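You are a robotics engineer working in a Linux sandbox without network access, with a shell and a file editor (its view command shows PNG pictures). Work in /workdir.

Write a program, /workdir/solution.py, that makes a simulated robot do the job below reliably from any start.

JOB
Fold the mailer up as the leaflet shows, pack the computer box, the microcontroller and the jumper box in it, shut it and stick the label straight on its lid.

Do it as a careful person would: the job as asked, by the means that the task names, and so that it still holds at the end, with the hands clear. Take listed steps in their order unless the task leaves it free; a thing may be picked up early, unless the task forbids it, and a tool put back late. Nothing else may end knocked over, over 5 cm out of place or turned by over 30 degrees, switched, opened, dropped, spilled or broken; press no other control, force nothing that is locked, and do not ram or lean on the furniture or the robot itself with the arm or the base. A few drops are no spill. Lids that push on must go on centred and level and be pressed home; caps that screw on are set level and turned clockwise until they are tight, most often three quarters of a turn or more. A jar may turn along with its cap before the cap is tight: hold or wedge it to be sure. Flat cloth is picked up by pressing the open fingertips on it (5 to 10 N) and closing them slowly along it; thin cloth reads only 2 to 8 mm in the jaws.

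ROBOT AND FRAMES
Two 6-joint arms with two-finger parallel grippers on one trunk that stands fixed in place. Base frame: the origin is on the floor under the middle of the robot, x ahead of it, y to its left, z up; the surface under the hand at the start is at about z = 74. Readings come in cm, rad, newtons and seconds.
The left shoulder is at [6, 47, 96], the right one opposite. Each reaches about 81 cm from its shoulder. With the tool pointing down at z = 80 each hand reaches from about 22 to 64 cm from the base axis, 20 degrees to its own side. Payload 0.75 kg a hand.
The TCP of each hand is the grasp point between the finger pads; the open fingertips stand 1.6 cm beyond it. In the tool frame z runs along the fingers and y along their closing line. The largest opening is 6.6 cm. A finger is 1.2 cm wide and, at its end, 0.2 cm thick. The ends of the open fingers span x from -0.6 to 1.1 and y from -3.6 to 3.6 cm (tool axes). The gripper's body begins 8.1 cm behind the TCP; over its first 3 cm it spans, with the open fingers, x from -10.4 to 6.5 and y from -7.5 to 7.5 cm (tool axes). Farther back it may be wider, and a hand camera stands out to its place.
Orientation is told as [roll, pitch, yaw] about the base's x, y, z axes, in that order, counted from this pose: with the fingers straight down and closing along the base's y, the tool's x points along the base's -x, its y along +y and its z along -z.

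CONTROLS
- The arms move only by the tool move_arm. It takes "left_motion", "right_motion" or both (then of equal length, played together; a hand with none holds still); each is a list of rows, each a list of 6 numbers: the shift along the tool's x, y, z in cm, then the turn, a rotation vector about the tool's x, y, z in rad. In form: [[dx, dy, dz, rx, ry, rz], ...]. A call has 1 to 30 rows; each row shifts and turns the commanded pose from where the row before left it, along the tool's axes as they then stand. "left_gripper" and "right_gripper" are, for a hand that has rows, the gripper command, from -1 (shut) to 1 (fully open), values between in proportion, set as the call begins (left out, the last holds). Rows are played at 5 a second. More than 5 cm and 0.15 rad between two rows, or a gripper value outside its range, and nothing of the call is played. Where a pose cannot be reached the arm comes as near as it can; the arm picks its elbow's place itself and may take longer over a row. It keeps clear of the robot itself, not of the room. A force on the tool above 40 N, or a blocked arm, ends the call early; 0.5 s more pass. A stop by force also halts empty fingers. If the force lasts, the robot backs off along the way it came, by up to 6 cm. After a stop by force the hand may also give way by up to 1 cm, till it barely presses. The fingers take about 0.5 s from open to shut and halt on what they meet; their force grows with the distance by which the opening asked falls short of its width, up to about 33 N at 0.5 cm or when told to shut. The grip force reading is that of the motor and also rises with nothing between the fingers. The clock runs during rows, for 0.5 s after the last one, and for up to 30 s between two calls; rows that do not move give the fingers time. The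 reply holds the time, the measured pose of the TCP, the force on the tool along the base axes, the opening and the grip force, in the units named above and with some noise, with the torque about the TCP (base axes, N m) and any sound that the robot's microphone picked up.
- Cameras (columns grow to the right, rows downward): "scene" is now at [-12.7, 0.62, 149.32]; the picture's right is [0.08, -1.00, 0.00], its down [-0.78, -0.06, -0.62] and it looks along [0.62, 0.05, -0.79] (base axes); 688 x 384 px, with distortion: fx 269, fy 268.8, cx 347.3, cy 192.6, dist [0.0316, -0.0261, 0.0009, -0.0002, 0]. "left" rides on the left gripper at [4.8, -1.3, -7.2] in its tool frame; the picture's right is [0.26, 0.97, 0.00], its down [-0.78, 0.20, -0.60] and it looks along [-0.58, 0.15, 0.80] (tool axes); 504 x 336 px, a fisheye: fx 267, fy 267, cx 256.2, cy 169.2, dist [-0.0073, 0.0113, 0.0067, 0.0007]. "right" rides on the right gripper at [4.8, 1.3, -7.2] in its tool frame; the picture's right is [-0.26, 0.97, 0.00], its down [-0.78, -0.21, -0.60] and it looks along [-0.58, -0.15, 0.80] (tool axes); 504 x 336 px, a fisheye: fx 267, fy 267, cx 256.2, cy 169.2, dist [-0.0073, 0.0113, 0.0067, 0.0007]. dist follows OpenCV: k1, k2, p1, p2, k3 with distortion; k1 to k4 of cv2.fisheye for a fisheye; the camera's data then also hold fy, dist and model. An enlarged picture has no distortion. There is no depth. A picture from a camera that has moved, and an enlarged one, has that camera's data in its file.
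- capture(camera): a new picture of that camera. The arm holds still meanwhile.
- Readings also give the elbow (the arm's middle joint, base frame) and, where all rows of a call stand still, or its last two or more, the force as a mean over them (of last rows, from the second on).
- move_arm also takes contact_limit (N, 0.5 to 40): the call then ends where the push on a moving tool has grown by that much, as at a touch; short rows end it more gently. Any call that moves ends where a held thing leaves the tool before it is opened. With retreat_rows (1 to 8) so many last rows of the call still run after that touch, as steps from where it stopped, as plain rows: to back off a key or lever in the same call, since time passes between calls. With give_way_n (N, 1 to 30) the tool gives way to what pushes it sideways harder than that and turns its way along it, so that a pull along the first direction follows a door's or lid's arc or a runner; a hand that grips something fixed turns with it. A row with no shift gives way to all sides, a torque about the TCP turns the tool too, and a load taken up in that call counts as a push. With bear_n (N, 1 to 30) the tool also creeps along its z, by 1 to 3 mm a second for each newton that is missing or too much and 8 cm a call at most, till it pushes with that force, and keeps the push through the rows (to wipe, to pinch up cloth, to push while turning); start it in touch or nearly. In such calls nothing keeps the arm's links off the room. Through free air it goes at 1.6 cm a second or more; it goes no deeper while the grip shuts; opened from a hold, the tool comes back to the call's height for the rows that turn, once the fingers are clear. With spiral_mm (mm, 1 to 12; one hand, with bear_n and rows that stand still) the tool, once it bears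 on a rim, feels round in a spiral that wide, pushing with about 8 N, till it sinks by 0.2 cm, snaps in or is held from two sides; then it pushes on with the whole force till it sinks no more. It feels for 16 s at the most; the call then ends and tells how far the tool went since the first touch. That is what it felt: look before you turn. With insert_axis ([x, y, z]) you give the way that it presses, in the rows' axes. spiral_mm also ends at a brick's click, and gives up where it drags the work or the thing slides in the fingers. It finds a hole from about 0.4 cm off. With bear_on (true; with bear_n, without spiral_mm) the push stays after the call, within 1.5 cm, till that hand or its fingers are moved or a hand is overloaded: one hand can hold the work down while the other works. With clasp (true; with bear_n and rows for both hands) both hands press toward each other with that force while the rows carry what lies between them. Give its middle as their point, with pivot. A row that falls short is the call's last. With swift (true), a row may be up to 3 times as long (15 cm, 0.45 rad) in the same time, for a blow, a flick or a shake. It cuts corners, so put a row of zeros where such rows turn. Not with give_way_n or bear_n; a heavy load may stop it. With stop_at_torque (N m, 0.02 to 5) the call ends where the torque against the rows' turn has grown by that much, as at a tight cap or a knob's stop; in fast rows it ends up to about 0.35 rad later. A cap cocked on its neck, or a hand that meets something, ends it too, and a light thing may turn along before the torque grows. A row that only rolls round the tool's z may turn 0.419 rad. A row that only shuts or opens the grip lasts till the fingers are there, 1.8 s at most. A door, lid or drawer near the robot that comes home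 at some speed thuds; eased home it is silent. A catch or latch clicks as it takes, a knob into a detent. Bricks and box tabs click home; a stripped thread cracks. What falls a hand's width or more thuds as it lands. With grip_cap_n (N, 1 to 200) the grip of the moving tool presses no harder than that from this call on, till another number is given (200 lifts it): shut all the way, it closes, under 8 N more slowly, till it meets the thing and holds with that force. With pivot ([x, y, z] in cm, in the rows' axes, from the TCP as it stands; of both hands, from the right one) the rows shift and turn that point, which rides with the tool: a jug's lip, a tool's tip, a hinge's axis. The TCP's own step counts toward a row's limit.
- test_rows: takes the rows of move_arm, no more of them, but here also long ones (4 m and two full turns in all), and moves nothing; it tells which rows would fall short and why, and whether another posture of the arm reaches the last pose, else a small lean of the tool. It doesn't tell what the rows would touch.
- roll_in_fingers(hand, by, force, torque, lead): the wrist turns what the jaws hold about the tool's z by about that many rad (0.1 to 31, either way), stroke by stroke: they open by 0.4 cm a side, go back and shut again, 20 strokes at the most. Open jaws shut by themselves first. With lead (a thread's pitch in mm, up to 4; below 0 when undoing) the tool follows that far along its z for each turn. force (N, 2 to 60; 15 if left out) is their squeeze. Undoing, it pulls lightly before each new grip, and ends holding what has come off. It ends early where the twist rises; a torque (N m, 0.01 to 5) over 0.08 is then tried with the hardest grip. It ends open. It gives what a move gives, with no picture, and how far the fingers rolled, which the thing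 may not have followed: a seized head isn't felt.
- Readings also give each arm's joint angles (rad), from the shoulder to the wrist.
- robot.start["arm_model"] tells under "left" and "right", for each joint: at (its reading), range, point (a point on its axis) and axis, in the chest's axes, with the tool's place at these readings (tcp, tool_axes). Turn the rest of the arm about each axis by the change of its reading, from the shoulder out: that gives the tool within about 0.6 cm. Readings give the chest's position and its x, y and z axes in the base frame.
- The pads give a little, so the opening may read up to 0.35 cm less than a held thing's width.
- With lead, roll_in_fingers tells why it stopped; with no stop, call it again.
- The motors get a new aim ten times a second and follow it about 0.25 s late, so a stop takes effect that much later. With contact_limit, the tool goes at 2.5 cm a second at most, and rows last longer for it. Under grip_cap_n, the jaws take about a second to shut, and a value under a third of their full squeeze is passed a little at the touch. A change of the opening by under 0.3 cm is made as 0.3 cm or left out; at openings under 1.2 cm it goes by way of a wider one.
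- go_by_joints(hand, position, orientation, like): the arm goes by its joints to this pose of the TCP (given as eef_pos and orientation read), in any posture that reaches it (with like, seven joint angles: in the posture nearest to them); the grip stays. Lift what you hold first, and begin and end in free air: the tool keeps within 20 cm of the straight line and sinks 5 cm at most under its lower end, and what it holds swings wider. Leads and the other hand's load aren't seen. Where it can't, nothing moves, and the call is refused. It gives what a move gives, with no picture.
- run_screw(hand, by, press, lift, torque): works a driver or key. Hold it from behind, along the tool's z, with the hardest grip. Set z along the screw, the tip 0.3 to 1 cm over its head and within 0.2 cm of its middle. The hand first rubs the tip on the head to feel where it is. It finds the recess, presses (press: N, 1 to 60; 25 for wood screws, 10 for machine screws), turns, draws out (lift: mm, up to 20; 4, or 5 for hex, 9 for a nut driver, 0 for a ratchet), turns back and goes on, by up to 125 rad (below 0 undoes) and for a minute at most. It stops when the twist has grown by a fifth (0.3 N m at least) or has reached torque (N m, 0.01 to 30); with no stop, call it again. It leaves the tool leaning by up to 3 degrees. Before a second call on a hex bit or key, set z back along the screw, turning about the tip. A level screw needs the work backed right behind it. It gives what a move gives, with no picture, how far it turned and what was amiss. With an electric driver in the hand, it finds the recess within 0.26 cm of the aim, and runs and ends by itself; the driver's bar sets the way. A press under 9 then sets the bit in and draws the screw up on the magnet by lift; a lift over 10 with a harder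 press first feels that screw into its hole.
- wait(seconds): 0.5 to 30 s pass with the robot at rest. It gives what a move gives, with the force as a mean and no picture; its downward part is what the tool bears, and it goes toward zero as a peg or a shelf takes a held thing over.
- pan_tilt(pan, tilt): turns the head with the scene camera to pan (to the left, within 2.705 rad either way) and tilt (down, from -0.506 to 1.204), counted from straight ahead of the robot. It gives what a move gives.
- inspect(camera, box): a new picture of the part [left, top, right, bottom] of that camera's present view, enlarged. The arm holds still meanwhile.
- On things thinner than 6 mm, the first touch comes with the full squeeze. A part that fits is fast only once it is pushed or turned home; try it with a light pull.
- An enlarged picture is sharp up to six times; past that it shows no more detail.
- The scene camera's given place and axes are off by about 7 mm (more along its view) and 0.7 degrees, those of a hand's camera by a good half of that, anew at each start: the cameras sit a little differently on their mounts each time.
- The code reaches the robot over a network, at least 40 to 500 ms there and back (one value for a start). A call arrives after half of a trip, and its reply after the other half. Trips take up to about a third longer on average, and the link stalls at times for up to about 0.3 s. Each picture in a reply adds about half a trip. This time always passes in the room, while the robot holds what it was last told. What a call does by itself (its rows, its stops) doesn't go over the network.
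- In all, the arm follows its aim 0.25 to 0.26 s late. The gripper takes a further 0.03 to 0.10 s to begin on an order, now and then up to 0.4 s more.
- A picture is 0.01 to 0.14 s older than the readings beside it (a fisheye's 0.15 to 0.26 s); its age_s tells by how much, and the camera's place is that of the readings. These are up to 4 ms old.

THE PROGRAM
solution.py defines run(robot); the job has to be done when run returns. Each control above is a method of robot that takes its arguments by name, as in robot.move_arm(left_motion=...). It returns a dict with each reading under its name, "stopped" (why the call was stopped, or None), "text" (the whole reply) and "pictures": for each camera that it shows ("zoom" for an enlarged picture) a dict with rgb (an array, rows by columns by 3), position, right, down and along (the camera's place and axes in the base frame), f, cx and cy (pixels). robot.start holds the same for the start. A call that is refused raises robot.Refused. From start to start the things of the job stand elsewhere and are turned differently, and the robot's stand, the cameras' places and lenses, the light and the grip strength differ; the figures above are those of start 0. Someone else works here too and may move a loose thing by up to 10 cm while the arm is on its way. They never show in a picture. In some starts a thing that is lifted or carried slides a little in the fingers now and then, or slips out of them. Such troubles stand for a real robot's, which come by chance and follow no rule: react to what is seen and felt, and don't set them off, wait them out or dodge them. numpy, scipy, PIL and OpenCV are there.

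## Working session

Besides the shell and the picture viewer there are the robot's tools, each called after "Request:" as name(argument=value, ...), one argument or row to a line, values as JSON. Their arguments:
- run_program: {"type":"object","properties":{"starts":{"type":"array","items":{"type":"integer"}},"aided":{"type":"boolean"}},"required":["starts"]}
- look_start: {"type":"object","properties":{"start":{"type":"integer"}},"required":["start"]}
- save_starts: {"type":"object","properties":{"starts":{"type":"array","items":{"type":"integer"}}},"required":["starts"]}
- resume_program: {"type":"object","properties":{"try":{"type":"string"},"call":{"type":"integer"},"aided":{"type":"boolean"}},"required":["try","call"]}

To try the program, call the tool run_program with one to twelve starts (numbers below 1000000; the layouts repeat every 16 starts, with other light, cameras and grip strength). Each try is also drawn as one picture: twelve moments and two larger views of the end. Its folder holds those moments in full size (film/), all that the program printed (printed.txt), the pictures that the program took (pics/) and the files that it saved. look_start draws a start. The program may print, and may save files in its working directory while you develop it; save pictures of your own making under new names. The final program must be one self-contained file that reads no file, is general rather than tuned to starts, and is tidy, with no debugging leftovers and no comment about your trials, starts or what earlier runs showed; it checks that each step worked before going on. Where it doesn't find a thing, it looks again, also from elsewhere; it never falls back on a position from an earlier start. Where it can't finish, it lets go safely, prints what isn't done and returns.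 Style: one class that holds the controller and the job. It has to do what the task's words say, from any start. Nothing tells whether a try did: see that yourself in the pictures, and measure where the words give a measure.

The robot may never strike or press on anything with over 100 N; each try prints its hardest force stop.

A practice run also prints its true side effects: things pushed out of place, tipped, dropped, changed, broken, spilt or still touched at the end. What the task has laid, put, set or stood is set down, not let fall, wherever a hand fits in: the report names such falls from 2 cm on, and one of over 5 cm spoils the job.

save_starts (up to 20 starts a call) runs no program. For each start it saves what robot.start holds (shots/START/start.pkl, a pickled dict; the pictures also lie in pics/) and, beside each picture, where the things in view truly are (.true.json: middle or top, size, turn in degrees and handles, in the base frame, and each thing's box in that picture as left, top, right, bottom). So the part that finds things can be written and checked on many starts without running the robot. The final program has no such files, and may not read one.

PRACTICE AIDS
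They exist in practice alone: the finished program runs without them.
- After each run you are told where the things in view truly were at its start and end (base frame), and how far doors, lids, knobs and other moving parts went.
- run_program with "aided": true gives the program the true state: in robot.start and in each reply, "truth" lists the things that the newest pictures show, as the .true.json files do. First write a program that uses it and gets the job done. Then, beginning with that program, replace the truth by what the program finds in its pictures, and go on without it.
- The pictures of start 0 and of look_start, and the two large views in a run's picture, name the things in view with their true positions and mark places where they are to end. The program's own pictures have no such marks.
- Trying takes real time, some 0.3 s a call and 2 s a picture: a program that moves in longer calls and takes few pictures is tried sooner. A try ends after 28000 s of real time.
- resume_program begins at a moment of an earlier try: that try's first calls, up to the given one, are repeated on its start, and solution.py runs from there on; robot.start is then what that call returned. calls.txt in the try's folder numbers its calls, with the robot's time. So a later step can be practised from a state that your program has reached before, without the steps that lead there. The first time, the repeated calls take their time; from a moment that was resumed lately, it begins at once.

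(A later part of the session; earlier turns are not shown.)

```bash
cd /workdir && cat src/b_arm.py
```

```text
    # ---- arms ----

    def call(self, control, **arguments):
        reply = getattr(self.robot, control)(**arguments)
        self.reading.update(reply)
        self.clicks += sum(line.count('click') for line in reply.get('text', '').splitlines() if line.startswith('heard'))
        return reply

    def read_chain(self, h):
        model, chest = self.reading['arm_model'][NAME[h]], vec(*self.reading['chest position'])
        u, _, w = np.linalg.svd(np.array(model['tool_axes']).T)
        return dict(at=np.array(model['at'])[JOINTS], range=np.array(model['range'])[JOINTS], tcp=model['tcp'] + chest,
                    point=np.array(model['point'])[JOINTS] + chest, axis=[unit(model['axis'][j]) for j in JOINTS], R=u @ w)

    def forward(self, h, q):
        """TCP, tool axes, joint places and joint axes at these joint angles."""
        chain, R, t, places, axes = self.chain[h], np.eye(3), np.zeros(3), np.empty((6, 3)), np.empty((6, 3))
        for j in range(6):
            places[j], axes[j] = R @ chain['point'][j] + t, R @ chain['axis'][j]
            R = R @ rot(chain['axis'][j] * (q[j] - chain['at'][j]))
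            t = places[j] - R @ chain['point'][j]
        return R @ chain['tcp'] + t, R @ chain['R'], places, axes

    def inverse(self, h, p, R, q):
        """The joint angles near q that bring the tool to a pose, or None."""
        low, high = (self.chain[h]['range'] + self.offset[h][:, None] + [0.04, -0.04]).T
        for _ in range(60):
            here, axes_here, places, axes = self.forward(h, q)
            miss = np.r_[p - here, 20 * rotvec(R @ axes_here.T)]
            if miss @ miss < 1e-4:
                break
            J = np.r_[np.cross(axes, here - places).T, 20 * axes.T]
            step = np.linalg.solve(J.T @ J + 0.3 * np.eye(6), J.T @ miss)
            q = np.clip(q + step * min(1, 0.4 / np.abs(step).max()), low, high)
        return q if miss @ miss < 0.01 else None

    def posture(self, h, p, R, bend=1):
        """Joint angles for a pose, with the wrist bent the usual way (1) or the other (-1), or None."""
        chain = self.chain[h]
        wrist = p - 20 * R[:, 2] - chain['point'][1]
        if np.linalg.norm(wrist) > 59.5:
            return None
        q = vec(np.arctan2(-h * wrist[1], wrist[0]), 0.4, 1.6, 0, 1, 0)
        for _ in range(6):
            _, _, places, axes = self.forward(h, q)
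            J = np.cross(axes[:3], places[4] - places[:3]).T
            q[:3] += np.clip(np.linalg.solve(J.T @ J + np.eye(3), J.T @ (p - 20 * R[:, 2] - places[4])), -0.5, 0.5)
        _, _, places, axes = self.forward(h, q)
        forearm = unit(places[4] - places[3])
        hinge = bend * np.cross(forearm, R[:, 2])
        q[3] = np.arctan2(np.cross(axes[4], hinge) @ axes[3], axes[4] @ hinge)
        q[4] = bend * np.arccos(np.clip(forearm @ R[:, 2], -1, 1))
        _, now, _, axes = self.forward(h, q)
        q[5] = rotvec(R @ now.T) @ axes[5]
        return self.inverse(h, p, R, q)

    def joints(self, h):
        return np.array(self.reading[NAME[h] + '_joint angles'])[JOINTS] + self.offset[h]

    def pose(self, h):
        return self.forward(h, self.joints(h))[:2]

    def force(self, h):
        return vec(*self.reading[NAME[h] + '_contact_force'])

    def width(self, h):
        return self.reading[NAME[h] + '_grip_width']

    def resync(self, h):
        """Take the measured pose as the commanded one, as the robot does after a stop."""
        turn = Rotation.from_euler('xyz', self.reading[NAME[h] + '_orientation']).as_matrix()
        self.command[h] = vec(*self.reading[NAME[h] + '_eef_pos']), turn @ DOWN
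        self.goal[h] = self.joints(h), np.zeros(3)

    def anchor(self, h):
        """With the hand at rest in free air, work back from where it is to what it has been commanded."""
        self.goal[h] = self.joints(h), np.zeros(3)
        self.command[h] = self.order(h, *self.goal[h])

    def order(self, h, q, push):
        """The pose to command so that the soft joints come to rest at q while the tool pushes with a force."""
        p, _, places, axes = self.forward(h, q)
        weight = np.zeros(6)
        for mass, middle, count in ((0.8, (places[1] + places[2]) / 2, 2), (0.85, (places[2] + places[4]) / 2, 3),
                                    (0.95, (places[4] + p) / 2, 6)):
            weight[:count] += mass * 0.0981 * (np.cross(middle - places[:count], [0, 0, -1]) * axes[:count]).sum(1)
        sag = weight * vec(0, 2.45, 2.55, 2.5, 12, 0)
        friction = vec(5.5, 0, 0, 3.3, 3, 5.5) + np.abs(weight) * vec(0, 1.68, 2.25, 0, 0, 0)
        load = np.cross(axes, p - places) @ push / 100
        return self.forward(h, q - self.offset[h] + (friction * self.play[h] - sag) / 1000 + load / STIFFNESS)[:2]

    @staticmethod
    def spot(point, R, push=(0, 0, 0), by=TIP):
        """A waypoint that brings the tool's point `by` to a point and pushes with a force."""
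        return point - R @ by, R, vec(*push), by

    def way(self, point, R, push=(0, 0, 0), by=TIP):
        """The same with point, axes and push in the mailer's frame."""
        turn = about('z', self.place[2])
        return self.spot(self.to_world(point), turn @ R, turn @ vec(*push), by)

    def goal_way(self, h, shift=0):
        """A waypoint where a hand was last sent, or beside that."""
        p, R, _, _ = self.forward(h, self.goal[h][0])
        return p + shift, R, np.zeros(3), TIP

    def to_world(self, points, place=None):
        x, y, yaw = self.place if place is None else place
        return np.asarray(points, float) @ about('z', yaw).T + (x, y, TABLE)

    def to_mailer(self, points):
        return (np.asarray(points, float) - (*self.place[:2], TABLE)) @ about('z', self.place[2])

    def tip(self, h, by=TIP):
        p, R = self.pose(h)
        return self.to_mailer(p + R @ by)

    def move(self, ways, speed=12, turn=0.6, rest=0, **options):
        """Lead the hands through their waypoints on straight lines; the hands keep step with each other."""
        ways = {h: w if isinstance(w, list) else [w] for h, w in ways.items()}
        paths = {h: [self.goal[h]] for h in ways}
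        for i in range(max(map(len, ways.values()))):
            legs = {}
            for h, w in ways.items():
                (p, R, _, _), (goal, axes, push, by) = self.forward(h, paths[h][-1][0]), w[min(i, len(w) - 1)]
                legs[h] = p + R @ by, goal + axes @ by, R, rotvec(R.T @ axes), paths[h][-1][1], push, by
            count = max(max(np.linalg.norm(b - a) / speed, np.linalg.norm(swing) / turn, np.linalg.norm(g - f) / 25)
                        for a, b, _, swing, f, g, _ in legs.values())
            count = max(1, int(np.ceil(5 * count - 0.05)))
            for h, (a, b, R, swing, f, g, by) in legs.items():
                for t in np.arange(1, count + 1) / count:
                    axes = R @ rot(swing * t)
                    q = self.inverse(h, a + (b - a) * t - axes @ by, axes, paths[h][-1][0])
                    if q is None:
                        raise Setback(f'the {NAME[h]} hand cannot reach {(a + (b - a) * t).round(1)}')
                    paths[h].append((q, f + (g - f) * t))
        return self.run_paths({h: path[1:] + path[-1:] * rest for h, path in paths.items()}, **options)

    def swing(self, targets, rest=0, **options):
        """Bring the hands through lists of joint angles in free air, every joint at an even pace."""
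        paths = {h: [self.goal[h][0]] for h in targets}
        for stage in zip(*targets.values()):
            count = 1
            for h, q in zip(targets, stage):
                poses = [self.forward(h, a) for a in np.linspace(paths[h][-1], q, 9)]
                count = max(count, np.abs(q - paths[h][-1]).max() / 0.2)
                for (p, R, _, _), (p2, R2, _, _) in zip(poses, poses[1:]):
                    count = max(count, 8 * np.linalg.norm(p2 - p) / 4.2, 8 * np.linalg.norm(rotvec(R.T @ R2)) / 0.14)
            for h, q in zip(targets, stage):
                paths[h] += list(np.linspace(paths[h][-1], q, int(np.ceil(count)) + 1)[1:])
        return self.run_paths({h: [(q, np.zeros(3)) for q in path[1:] + path[-1:] * rest] for h, path in paths.items()}, **options)

    def past_straight_wrist(self, h, ways):
        """Joint angles for waypoints that may lead close by the wrist's straight position, where its roll would whip round.

        There the wrist bends right through to the other side; the fingertip keeps to its way and the axes give a little."""
        start, plain = self.goal[h][0], [self.posture(h, p, R) for p, R, _, _ in ways]
        last = self.posture(h, *ways[-1][:2], -1)
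        if all(q is not None for q in plain):
            wrist = np.array([start] + plain)[:, 3:5]
            if last is None or wrist[:, 1].min() > 0.24 and np.abs(np.diff(wrist[:, 0])).max() < 1:
                return plain
        if last is None:
            raise Setback(f'the {NAME[h]} hand cannot reach {ways[-1][0].round(1)}')
        found = []
        for (p, R, _, by), guess in zip(ways, np.linspace(start, last, len(ways) + 1)[1:]):
            def misses(q):
                here, axes, _, _ = self.forward(h, q)
                return np.r_[here + axes @ by - p - R @ by, rotvec(R.T @ axes), 0.35 * (q[3] - guess[3])]

            found.append(least_squares(misses, guess, max_nfev=12).x)
        return found

    def glide(self, h, q, push, rows=3, rest=0, **options):
        """Go to joint angles and a push at an even pace."""
        (start, before), rows = self.goal[h], max(rows, int(np.abs(q - self.goal[h][0]).max() / 0.12) + 1)
        steps = [(start + (q - start) * t, before + (push - before) * t) for t in np.arange(1, rows + 1) / rows]
        return self.run_paths({h: steps + steps[-1:] * rest}, **options)

    def lean_on(self, pushes):
        """Let hands that touch something stay where they are and push with these forces (in the mailer's frame)."""
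        turn = about('z', self.place[2])
        return self.run_paths({h: [(self.joints(h), self.goal[h][1] * (1 - t) + t * turn @ push) for t in (0.35, 0.7, 1, 1)]
                               for h, push in pushes.items()})

    def run_paths(self, paths, grip=None, carrying=False, **options):
        """Play lists of (joint angles, push) as rows. Returns whether they ran to their end."""
        for first in range(0, len(next(iter(paths.values()))), 30):
            arguments = {NAME[h] + '_gripper': float(np.clip(width / 3.3 - 1, -1, 1)) for h, width in (grip or {}).items()}
            for h, path in paths.items():
                rows, (p, R) = [], self.command[h]
                for q, push in path[first:first + 30]:
                    self.play[h] = np.clip(self.play[h] + (q - self.goal[h][0]) / 0.002, -1, 1)
                    self.goal[h] = q, push
                    target, axes = self.order(h, q, push)
                    shift, swing = R.T @ (target - p), rotvec(R.T @ axes)
                    shift *= min(1, 4.9 / (np.linalg.norm(shift) + 1e-9))
                    swing *= min(1, 0.148 / (np.linalg.norm(swing) + 1e-9))
                    rows.append([*map(float, shift), *map(float, swing)])
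                    p, R = p + R @ shift, R @ rot(swing)
                arguments[NAME[h] + '_motion'], self.command[h] = rows, (p, R)
            reply = self.call('move_arm', **arguments, **options)
            if reply['stopped']:
                holds = {h: self.goal[h] for h in NAME if h not in paths}
                for h in NAME:
                    self.resync(h)
                if carrying or 'left the tool' not in reply['stopped']:
                    return False
                done = first + int(re.search(r'row (\d+)', reply['stopped']).group(1)) - 1
                paths = {h: path[done:] for h, path in paths.items()}
                count = len(next(iter(paths.values())))
                return self.run_paths({**paths, **{h: [goal] * count for h, goal in holds.items()}}, grip, **options)
            if 'out of reach' in reply['text']:
                for h in paths:
                    self.anchor(h)
                return False
        return True

    def jump(self, h, p, R, bend=1):
        """Go by the robot's own joint motion, which can flip the wrist and makes the commanded pose exactly known."""
        q = self.posture(h, p, R, bend)
        if q is None:
            raise Setback(f'the {NAME[h]} hand cannot reach {p.round(1)}')
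        p, R = self.forward(h, q - self.offset[h])[:2]
        self.call('go_by_joints', hand=NAME[h], position=p.tolist(), like=np.insert(q - self.offset[h], 2, 0).tolist(),
                  orientation=Rotation.from_matrix(R @ DOWN).as_euler('xyz').tolist())
        self.resync(h)
        self.command[h] = p, R
```

```bash
cd /workdir && cat src/b_room.py
```

```text
    # ---- keeping clear ----

    @staticmethod
    def hand_points(width):
        """Points that fill the hand, in its own frame."""
        parts = [np.mgrid[tuple(slice(a, b, (int((b - a) / 2) + 2) * 1j) for a, b in zip(*part))].reshape(3, -1).T
                 for part in HAND_PARTS]
        for z in np.linspace(1.6, -7.7, 9):
            t = min(1, (1.6 - z) / 6.9)
            parts.append([(x, side * (width / 2 + y), z) for x in (-0.15 - 2.65 * t, 0.4, 0.9 + 1.9 * t)
                          for y in (0.45 * t, 0.25 + 2.75 * t) for side in (1, -1)])
        return np.concatenate(parts)

    def solids(self, h, mailer=True):
        """What a hand has to keep clear of, as blocks: their middles, axes and half sizes."""
        def block(low, high, origin=0, axes=np.eye(3)):
            return origin + axes @ np.add(low, high) / 2, axes, np.subtract(high, low) / 2

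        blocks = [block(*DECK), block((19, -99, 60), (99, 99, TABLE))]
        for name, (x, y, z, yaw) in self.things.items():
            size = vec(*SIZES[name])
            blocks.append(block(size * [-0.5, -0.5, 0], size * [0.5, 0.5, 1], vec(x, y, z), about('z', yaw)))
        blocks += [block((28, -150, TABLE), (60, self.strip[0] - inset, TABLE + height)) for inset, height in MAT_LOAD]
        blocks.append(block((25, self.strip[1], TABLE), (53, 150, TABLE + 2)))
        if mailer:
            for panel, (_, _, _, corners) in PANELS.items():
                origin, *units = self.to_world(folded(panel, np.r_[[[0, 0, 0]], np.eye(3)], self.angles))
                blocks.append(block((*np.min(corners, 0), 0), (*np.max(corners, 0), CARD), origin, (units - origin).T))
            p, R, places, _ = self.forward(-h, self.goal[-h][0])
            reach = self.width(-h) / 2
            fingers = [((-2.8, -reach - 3, -7.7), (2.8, reach + 3, -3)), ((-1.6, -reach - 1.6, -3), (1.6, reach + 1.6, 1.6))]
            blocks += [block(*part, p, R) for part in HAND_PARTS + fingers]
            blocks += [block([-3] * 3, [3] * 3, point) for point in np.linspace(places[2], places[4], 6)]
        return [np.array(column) for column in zip(*blocks)]

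    def gaps(self, h, q, points, solids):
        """The distance of the hand and forearm from each block."""
        p, R, places, _ = self.forward(h, q)
        middles, axes, halves = solids
        world = np.r_[points @ R.T + p, np.linspace(places[2], places[4], 8)]
        out = np.abs((world - middles[:, None]) @ axes) - halves[:, None]
        distance = np.linalg.norm(np.maximum(out, 0), axis=2) + np.minimum(out.max(2), 0)
        distance[:, -8:] -= 3.5
        return distance.min(1)

    def clearance(self, h, ways, width=0, mailer=False):
        """How far the hand, but for its fingertips, keeps from everything at these waypoints; -inf if one is out of reach."""
        postures = [self.posture(h, p, R) for p, R, _, _ in ways]
        if any(q is None or abs(q[4]) < 0.15 for q in postures) or np.abs(np.diff(postures, axis=0)).max() > 2:
            return -np.inf
        solids, points = self.solids(h, mailer), self.hand_points(width)
        gaps = np.min([self.gaps(h, q, points[points[:, 2] < -1.5] if mailer else points, solids) for q in postures], axis=0)
        deck = [column[:1] for column in solids]
        gaps[0] = min(gaps[0], *(self.gaps(h, q - self.offset[h], points, deck)[0] for q in postures)) - 0.7
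        return np.delete(gaps, 1).min()

    def choose(self, h, options, width=0, margin=2.0, mailer=False):
        """Of several lists of waypoints, the index of the first that is in reach and clear, else of the clearest."""
        scores = []
        for ways in options:
            scores.append(self.clearance(h, ways, width, mailer))
            if scores[-1] >= margin:
                break
        if max(scores) == -np.inf:
            raise Setback(f'the {NAME[h]} hand cannot reach {options[0][0][0].round(1)}')
        return int(np.argmax(scores))

    def route(self, h, target, points):
        """Joint angles to pass on a clear way to the target."""
        solids, start = self.solids(h), self.goal[h][0]
        needed = np.minimum(np.minimum(self.gaps(h, start, points, solids), self.gaps(h, target, points, solids)), 2.7) - 0.3

        def slack(a, b):
            count = 3 + int(np.abs(b - a).max() / 0.07)
            return min((self.gaps(h, q, points, solids) - needed).min() for q in np.linspace(a, b, count))

        def detours(q):
            p, R, _, _ = self.forward(h, q)
            shifts = [vec(0, 0, 6), -7 * R[:, 2], vec(0, 7 * h, 7), vec(0, 0, 13), vec(0, 13 * h, 5), vec(-3, 14 * h, 14)]
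            found = [self.inverse(h, p + shift, R, q) for shift in shifts]
            return [(q, 9)] + [(a, slack(q, a)) for a in found if a is not None]

        best = slack(start, target), [target]
        if best[0] < 0:
            pairs = [(i + j, a, b, min(s, t)) for i, (a, s) in enumerate(detours(start)) for j, (b, t) in enumerate(detours(target))]
            for _, a, b, ends in sorted(pairs, key=lambda pair: pair[0])[1:]:
                if ends > best[0] and best[0] < 0:
                    stops = [q for q in (a, b) if q is not start and q is not target]
                    best = max(best, (min(ends, slack(a, b)), stops + [target]), key=lambda found: found[0])
        return best[1]

    def travel(self, h, way, grip=None, bend=1, load=None):
        """Take a hand through free air to a waypoint, round whatever stands between."""
        target = self.posture(h, *way[:2], bend)
        if target is None:
            raise Setback(f'the {NAME[h]} hand cannot reach {way[0].round(1)}')
        points = self.hand_points(max(self.width(h), grip or 0))
        if load is not None:
            points = np.r_[points, load]
        if not self.swing({h: self.route(h, target, points)}, rest=1, grip=None if grip is None else {h: grip},
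                          carrying=load is not None) and load is None:
            self.jump(h, self.pose(h)[0] + 3 * UP, self.pose(h)[1], bend)
            self.swing({h: self.route(h, target, points)}, rest=1)
        (p, R), (p2, R2, _, _) = self.pose(h), self.forward(h, target)
        miss = np.linalg.norm(p - p2) + 5 * np.linalg.norm(rotvec(R.T @ R2))
        if miss > 3 and load is None:
            raise Setback(f'the {NAME[h]} hand did not get to {way[0].round(1)}')
        if miss > 0.45:
            self.anchor(h)
            self.swing({h: [target]}, rest=1)

    def park(self, h, out=30):
        """Take a hand out of the scene camera's view of the mailer."""
        p = vec(32, self.place[1] / 2 + out * h, TABLE + 19)
        off = self.pose(h)[0] - p
        if np.hypot(off[0], off[2]) > 3 or off[1] * h < -3:
            self.travel(h, (p, lean(-90 * h, 10, -90 * h)))

    def pin(self, h, options, width=0, force=15, height=CARD):
        """Hold the mailer down with the fingertips; options are pairs of a point and tool axes."""
        index = self.choose(h, [[self.way((*point, height + up), R) for up in (-2.5, 5)] for point, R in options], width)
        point, R = options[index]
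        low = height + 0.5 * abs(R[2, 0]) + 0.25 * abs(R[2, 1])
        for _ in range(3):
            self.travel(h, self.way((*point, height + 3.5), R), width)
            free = self.force(h)[2]
            self.move({h: self.way((*point, low + 1), R)})
            self.move({h: self.way((*point, low), R, -4 * UP)}, speed=4, rest=1)
            self.lean_on({h: -force * UP})
            if not self.reading['stopped'] and self.force(h)[2] - free > force / 2:
                return
            low = self.tip(h)[2] - (0 if self.reading['stopped'] else 0.4)
            self.unpin(h)
        raise Setback('the mailer could not be held down')

    def unpin(self, h, *shifts):
        """Take the weight off, lift the hand and go on by these shifts in the mailer's frame."""
        self.lean_on({h: 0 * UP})
        tip, R = self.tip(h), about('z', -self.place[2]) @ self.pose(h)[1]
        self.move({h: [self.way(tip + shift, R) for shift in shifts or [3.5 * UP]]}, speed=15)
```

```bash
cd /workdir && cat src/f_fold.py
```

```text
    # ---- folding ----

    def prise(self, h, x, edge, length, top, steps):
        """Lift a flat flap by the friction of one fingertip against its cut edge. Returns the table's height as felt."""
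        out, by, R = vec(0, h, 0), vec(0.35, 3.45 * h, 1.5), lean(-90 * h, 8, -90 * h)
        rim = vec(x, edge * h, 0)
        self.travel(h, self.way(rim + 1.2 * out + 3 * UP, R, by=by), 6.6)
        self.move({h: [self.way(rim + 0.8 * out + 0.5 * UP, R, by=by), self.way(rim + 0.8 * out, R, -3 * UP, by)]}, speed=5, rest=1)
        table = float(np.clip(self.tip(h, by)[2], -0.4, 0.5))

        def at(angle, squeeze=0, down=0, gap=0):
            spoke = cosd(angle) * out + sind(angle) * UP
            return self.way(rim - length * out + (length + gap) * spoke + table * UP, R, -squeeze * spoke - down * UP, by)

        self.move({h: [at(0, *forces) for forces in ((4, 3), (6, 2.5), (8, 2), (10, 2), (10, 2), (10, 2))]}, speed=4)
        self.move({h: [at(a, np.interp(a, [30, top], [10, 6])) for a in np.linspace(0, top, steps)]}, speed=5)
        self.move({h: [at(top), at(top, gap=2)]}, speed=10)
        return table

    def lift_ear(self, end):
        """Bend a left ear up a little, so that a finger gets under it."""
        self.pin(RIGHT, [((8 if end == BACK else -6, -3), lean(90, tilt, 90)) for tilt in (25, 15, 35, 45)], 0.5, 17)
        self.lean_on({RIGHT: vec(0, 3, -17)})
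        table = self.prise(LEFT, 8.3 if end == BACK else -7.6, 13.65, 5.15, 55, 17)
        self.angles['ear', end, LEFT] = 25
        self.unpin(RIGHT)
        return table

    def raise_wall(self, end, table):
        """Take an end wall by its left ear and bend it so far over that it springs back to upright.

        Returns False, with nothing bent, if the fingers miss the ear."""
        if end == BACK:
            self.pin(RIGHT, [((x, -5), lean(azimuth, 41, 180)) for x in (-2.5, -1.7) for azimuth in (77, 84, 91, 98)], 4.5, 16)
            keys = [(0, 48, 0), (30, 42, 10), (55, 30, 20), (75, 10, 28), (88, -8, 30), (112, -25, 30), (150, -30, 30)]
        else:
            self.pin(RIGHT, [((2.6, y), lean(0, 14, 180)) for y in (-4.5, -7, -9.5, -12)], 5, 16)
            keys = [(0, 48, -15), (30, 48, 5), (55, 34, 28), (75, 14, 42), (88, -4, 45), (100, -8, 45), (124, -24, 42), (150, -32, 40)]
        keys = np.array(keys, float).T

        def at(wall, along=0, inward=0):
            ear, slant = np.interp(wall, keys[0], keys[1]), np.interp(wall, keys[0], keys[2])
            R = about('y', -end * wall) @ about('x', ear) @ about('z', -end * slant) @ lean(-90, 90, -90)
            point = folded(('ear', end, LEFT), (10.3 * end, 9.9, CARD / 2), {('wall', end): wall, ('ear', end, LEFT): ear})
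            push = along * vec(-end * sind(wall), 0, cosd(wall)) - inward * vec(end * cosd(wall), 0, sind(wall))
            return self.way(point + table * UP, R, push, vec(0.35, 0, 1.5))

        def under(y, z, width=4.4):
            R = about('x', keys[1, 0]) @ about('z', -end * keys[2, 0]) @ lean(-90, 90, -90)
            return self.way((10.1 * end, y, table + z), R, by=vec(0.35, width / 2, 1.5))

        self.travel(LEFT, under(15.2, 3.5), 4.4, bend=-end)
        self.move({LEFT: [under(14.6, 0.75), under(12, 0.75), under(9.9, 0.8)]}, speed=5)
        self.move({LEFT: under(9.7, 1.0, 2.2)}, speed=4, grip={LEFT: 2.2})
        self.move({LEFT: at(0)}, speed=2, rest=2, grip={LEFT: 0}, grip_cap_n=25)
        if self.width(LEFT) < 0.08:
            self.move({LEFT: [under(11, 1.5), under(15.2, 3.5)]}, grip={LEFT: 4.4}, grip_cap_n=200)
            self.unpin(RIGHT)
            return False
        self.move({LEFT: [at(*step) for step in ((10, 1), (20, 2), (30, 2.3), (42, 2.6), (55, 3), (65, 3.3, 1), (75, 3.6, 2),
                                                 (82, 3.9, 3), (88, 4.1, 4), (100, 4.7, 7), (110, 5.3, 10))]}, speed=4, rest=1)
        self.unpin(RIGHT, vec(0, 0, 1.5), vec(0, -13, 5))
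        self.move({LEFT: [at(124, 6.5, 8.5), at(135, 8.5, 8), at(148, 11, 7)]}, speed=4, rest=1)
        self.call('wait', seconds=15)
        self.move({LEFT: [at(*step) for step in ((135, 4.5, 6), (124, 3, 6), (112, 2.2, 6), (100, 1.2, 5), (88, 0.3, 2), (86,))]}, speed=8)
        self.move({LEFT: at(86)}, grip={LEFT: 3}, rest=1, grip_cap_n=200)
        self.move({LEFT: self.goal_way(LEFT, -7 * at(86)[1][:, 2])})
        self.angles.update({('wall', end): 86, ('ear', end, LEFT): 0})
        return True

    def hold_floor(self, h):
        self.pin(h, [((-2, 4.4 * h), lean(-90 * h, tilt, 180)) for tilt in (0, 10, 18)], 0, 14)

    def fold_ear(self, h, end):
        """Push an ear in, so far that it springs back to square."""
        panel, by = ('ear', end, h), vec(-0.15 if end == BACK else 0.9, 0, 1.6)
        first = min(self.angles.get(panel, 0) - 5, 40)

        def at(angle, swing, force=1, reach=3.7, gap=0.2):
            early = np.interp(angle, [0, 80], [1, 0])
            steep = early if end == FRONT else 0

            def point(gap, angle):
                return folded(panel, (end * (7.57 + 2 * steep), (8.5 + reach) * h, -gap), {**self.angles, panel: angle})

            lead = angle + np.interp(angle, [90, 140], [0, 25])
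            push = force * np.interp(angle, [0, 60, 125, 146], [0, 1.2, 2, 4.5]) * (point(0, lead) - point(1, lead))
            tilt = np.interp(angle, [0, 80, 125], [43, 45, 50] if end == BACK else [8, 50, 50])
            return self.way(point(gap + 0.8 * steep, angle), lean((swing * early - 90) * h, tilt, -90 * h), push, by)

        def ways(swing):
            entry = at(first, swing, 0, 3.7, 1.9 + 0.7 * h + swing / 40 if end == BACK else 2.0)
            away = 4 * UP if end == FRONT else -4.5 * entry[1][:, 2] * [1, 1, 0]
            return [(entry[0] + away, *entry[1:]), entry] + [at(a, swing) for a in np.linspace(first, 146, 11)]

        options = [ways(swing) for swing in ((0, 12, 24, 36, 46) if end == BACK else (0,))]
        best = options[self.choose(h, options, margin=1.2)]
        self.travel(h, best[0], 0)
        self.move({h: best[1]})
        self.move({h: best[2:]}, speed=6, rest=1)
        self.call('wait', seconds=10)
        self.move({h: [at(a, 0, 0) for a in (120, 95, 80)] + [at(80, 0, 0, 4.5, 3)]}, speed=10)
        self.angles[panel] = 90

    def raise_side(self, h):
        """Get a finger under a side panel and stand its outer wall up."""
        table = self.prise(h, 0, 21.95, 6.5, 80, 22)
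        self.angles.update({('top', h): 5, ('inner', h): 30})
        by, R = vec(0.35, 3.4 * h, 1.5), lean(-90 * h, 50, -90 * h)

        def at(outer, tilt, force=2.2, gap=0.1, along=1.4):
            angles = {('outer', h): outer, ('top', h): 7, ('inner', h): 30}
            return self.way(folded(('inner', h), (0, (15.83 + along) * h, -gap), angles), lean(-90 * h, tilt, -90 * h),
                            force * vec(0, -h * sind(outer + 15), cosd(outer + 15)), by)

        self.travel(h, self.way((0, 24 * h, 4.5), R, by=by), 6.6)
        self.move({h: [self.way((0, y * h, table + z), R, by=by) for y, z in ((23.2, 1.9), (21.5, 0.9), (17.4, 0.65))]}, speed=6)
        self.move({h: [at(*step) for step in ((5, 50), (15, 48), (30, 42), (45, 34), (60, 26), (75, 18), (88, 12))]}, speed=5, rest=1)
        self.move({h: [at(70, 18, 0), at(50, 22, 0, 0.3), at(35, 22, 0, 0.6), at(35, 22, 0, 1.5, 8)]}, speed=9)
        self.angles['outer', h] = 40

    def wall_point(self, end, angle, height, y, gap):
        return folded(('wall', end), (end * (5.67 + height), y, CARD / 2 - gap), {('wall', end): angle})

    def right_walls(self, h):
        """Push both end walls upright again, which the ears have levered outward."""
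        def front(angle, height=5.0, force=0):
            return self.way(self.wall_point(FRONT, angle, height, 5 * h, 0.9), lean(-90 * h, 10, -90 * h), (force, 0, 0))

        def back(angle, y=10.5, gap=0.75):
            return self.way(self.wall_point(BACK, angle, 11.3, y * h, gap), lean(-90 * h, 55, -90 * h))

        self.travel(h, front(50, 9.5), 0)
        self.move({h: front(50, 6)})
        self.move({h: [front(70), front(94, force=2)]}, speed=5, rest=2)
        self.move({h: [front(60, 6), front(60, 10)]})
        self.travel(h, back(62, 16, 1.5))
        self.move({h: back(62, 10.5, 1.5)})
        self.move({h: [back(75), back(88), back(99)]}, speed=6, rest=2)
        self.move({h: [back(85), back(72), back(72, 17)]})

    def roll_side(self, h):
        """Roll a raised side over the ears, pinch it flat and press its tabs into the slots. Returns whether both clicked."""
        x, clicks = -1, self.clicks

        def at(outer, top, inner, along=1.2, force=0, tilt=55, twist=0, width=5.4, gap=0.1, inward=0):
            angles = {('outer', h): outer, ('top', h): top, ('inner', h): inner}
            point, deeper = (folded(('inner', h), (x, (15.83 + along) * h, z), angles) for z in (-gap, 1 - gap))
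            normal = (deeper - point) * [1, (deeper - point)[1] * h < 0, 1]
            return self.way(point, lean(-90 * h, tilt, -90 * h) @ about('y', twist), force * normal - vec(0, h * inward, 0),
                            vec(0.35, -h * width / 2, 1.5))

        def astride(z, force=0, y=8.5, tilt=0):
            return self.way((x, y * h, z), lean(-90 * h, tilt, -90 * h) @ about('y', -25), -force * UP, vec(0.35, 0, 1.5))

        self.travel(h, at(40, 4, 30, 8, tilt=40, gap=4), 5.4)
        self.move({h: at(40, 4, 28, gap=1.5)})
        self.move({h: [at(48, 4, 30, force=1), at(62, 5, 32, force=1.5), at(76, 6, 33, force=2), at(90, 8, 35, force=3)]}, speed=5, rest=1)
        self.move({h: [at(90, 15, 42, force=7), at(90, 28, 48, force=11), at(90, 45, 52, force=13, inward=1),
                       at(90, 62, 54, force=13, tilt=45, inward=1)]}, speed=1.5, rest=2)
        self.move({h: at(90, 55, 45, tilt=45, gap=0.4, inward=1.5)}, speed=4)
        widths = [4.8, 5.0, 5.0, 4.3, 3.0, 1.8]
        ways = [at(90, 55, 48, 3, 0, 35, -12, 4.8, 0.3, 2), at(90, 62, 55, 3.7, 3, 29, -15, 5.0, 0, 2),
                at(90, 72, 60, 4.6, 3, 21, -21, 5.0, 0, 2), at(90, 80, 66, 5.3, 3, 11, -25, 4.3, 0, 2),
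                astride(1.8, y=7.6, tilt=4), astride(1.9, -1, 8.2)]
        for q, way, width in zip(self.past_straight_wrist(h, ways), ways, widths):
            self.glide(h, q, way[2], grip={h: width}, grip_cap_n=12)
        for _ in range(3):
            self.move({h: astride(2.0, -2)}, rest=4, grip={h: 0}, grip_cap_n=12)
            self.move({h: astride(2.0)}, rest=2, grip={h: 0}, grip_cap_n=200)
            if self.width(h) < 1.15:
                self.move({h: [astride(1.9, 12), astride(1.7, 19)]}, speed=1, rest=3)
            self.move({h: astride(2.0)})
            if self.clicks - clicks >= 2:
                break
            self.move({h: astride(2.0)}, grip={h: self.width(h) + 0.7})
        self.move({h: astride(2.0)}, grip={h: 2.5}, rest=2)
        self.move({h: astride(8.5)})
        locked = self.clicks - clicks >= 2
        self.angles.update({('outer', h): 90, ('top', h): 90, ('inner', h): 90} if locked else
                           {('outer', h): 52, ('top', h): 50, ('inner', h): 58})
        return locked

    def seat_side(self, h):
        """Press the top of a locked side wall level."""
        def at(z, force=0):
            return self.way((-1, 8.1 * h, z), lean(-90 * h, 0, -90 * h) @ about('y', -25), -force * UP, vec(0.35, 0, 1.6))

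        self.move({h: at(8.5)}, grip={h: 0}, rest=2)
        self.move({h: [at(7.3), at(6.9, 3), at(6.8, 14)]}, speed=3, rest=2)
        self.move({h: [at(6.9), at(9)]})
```

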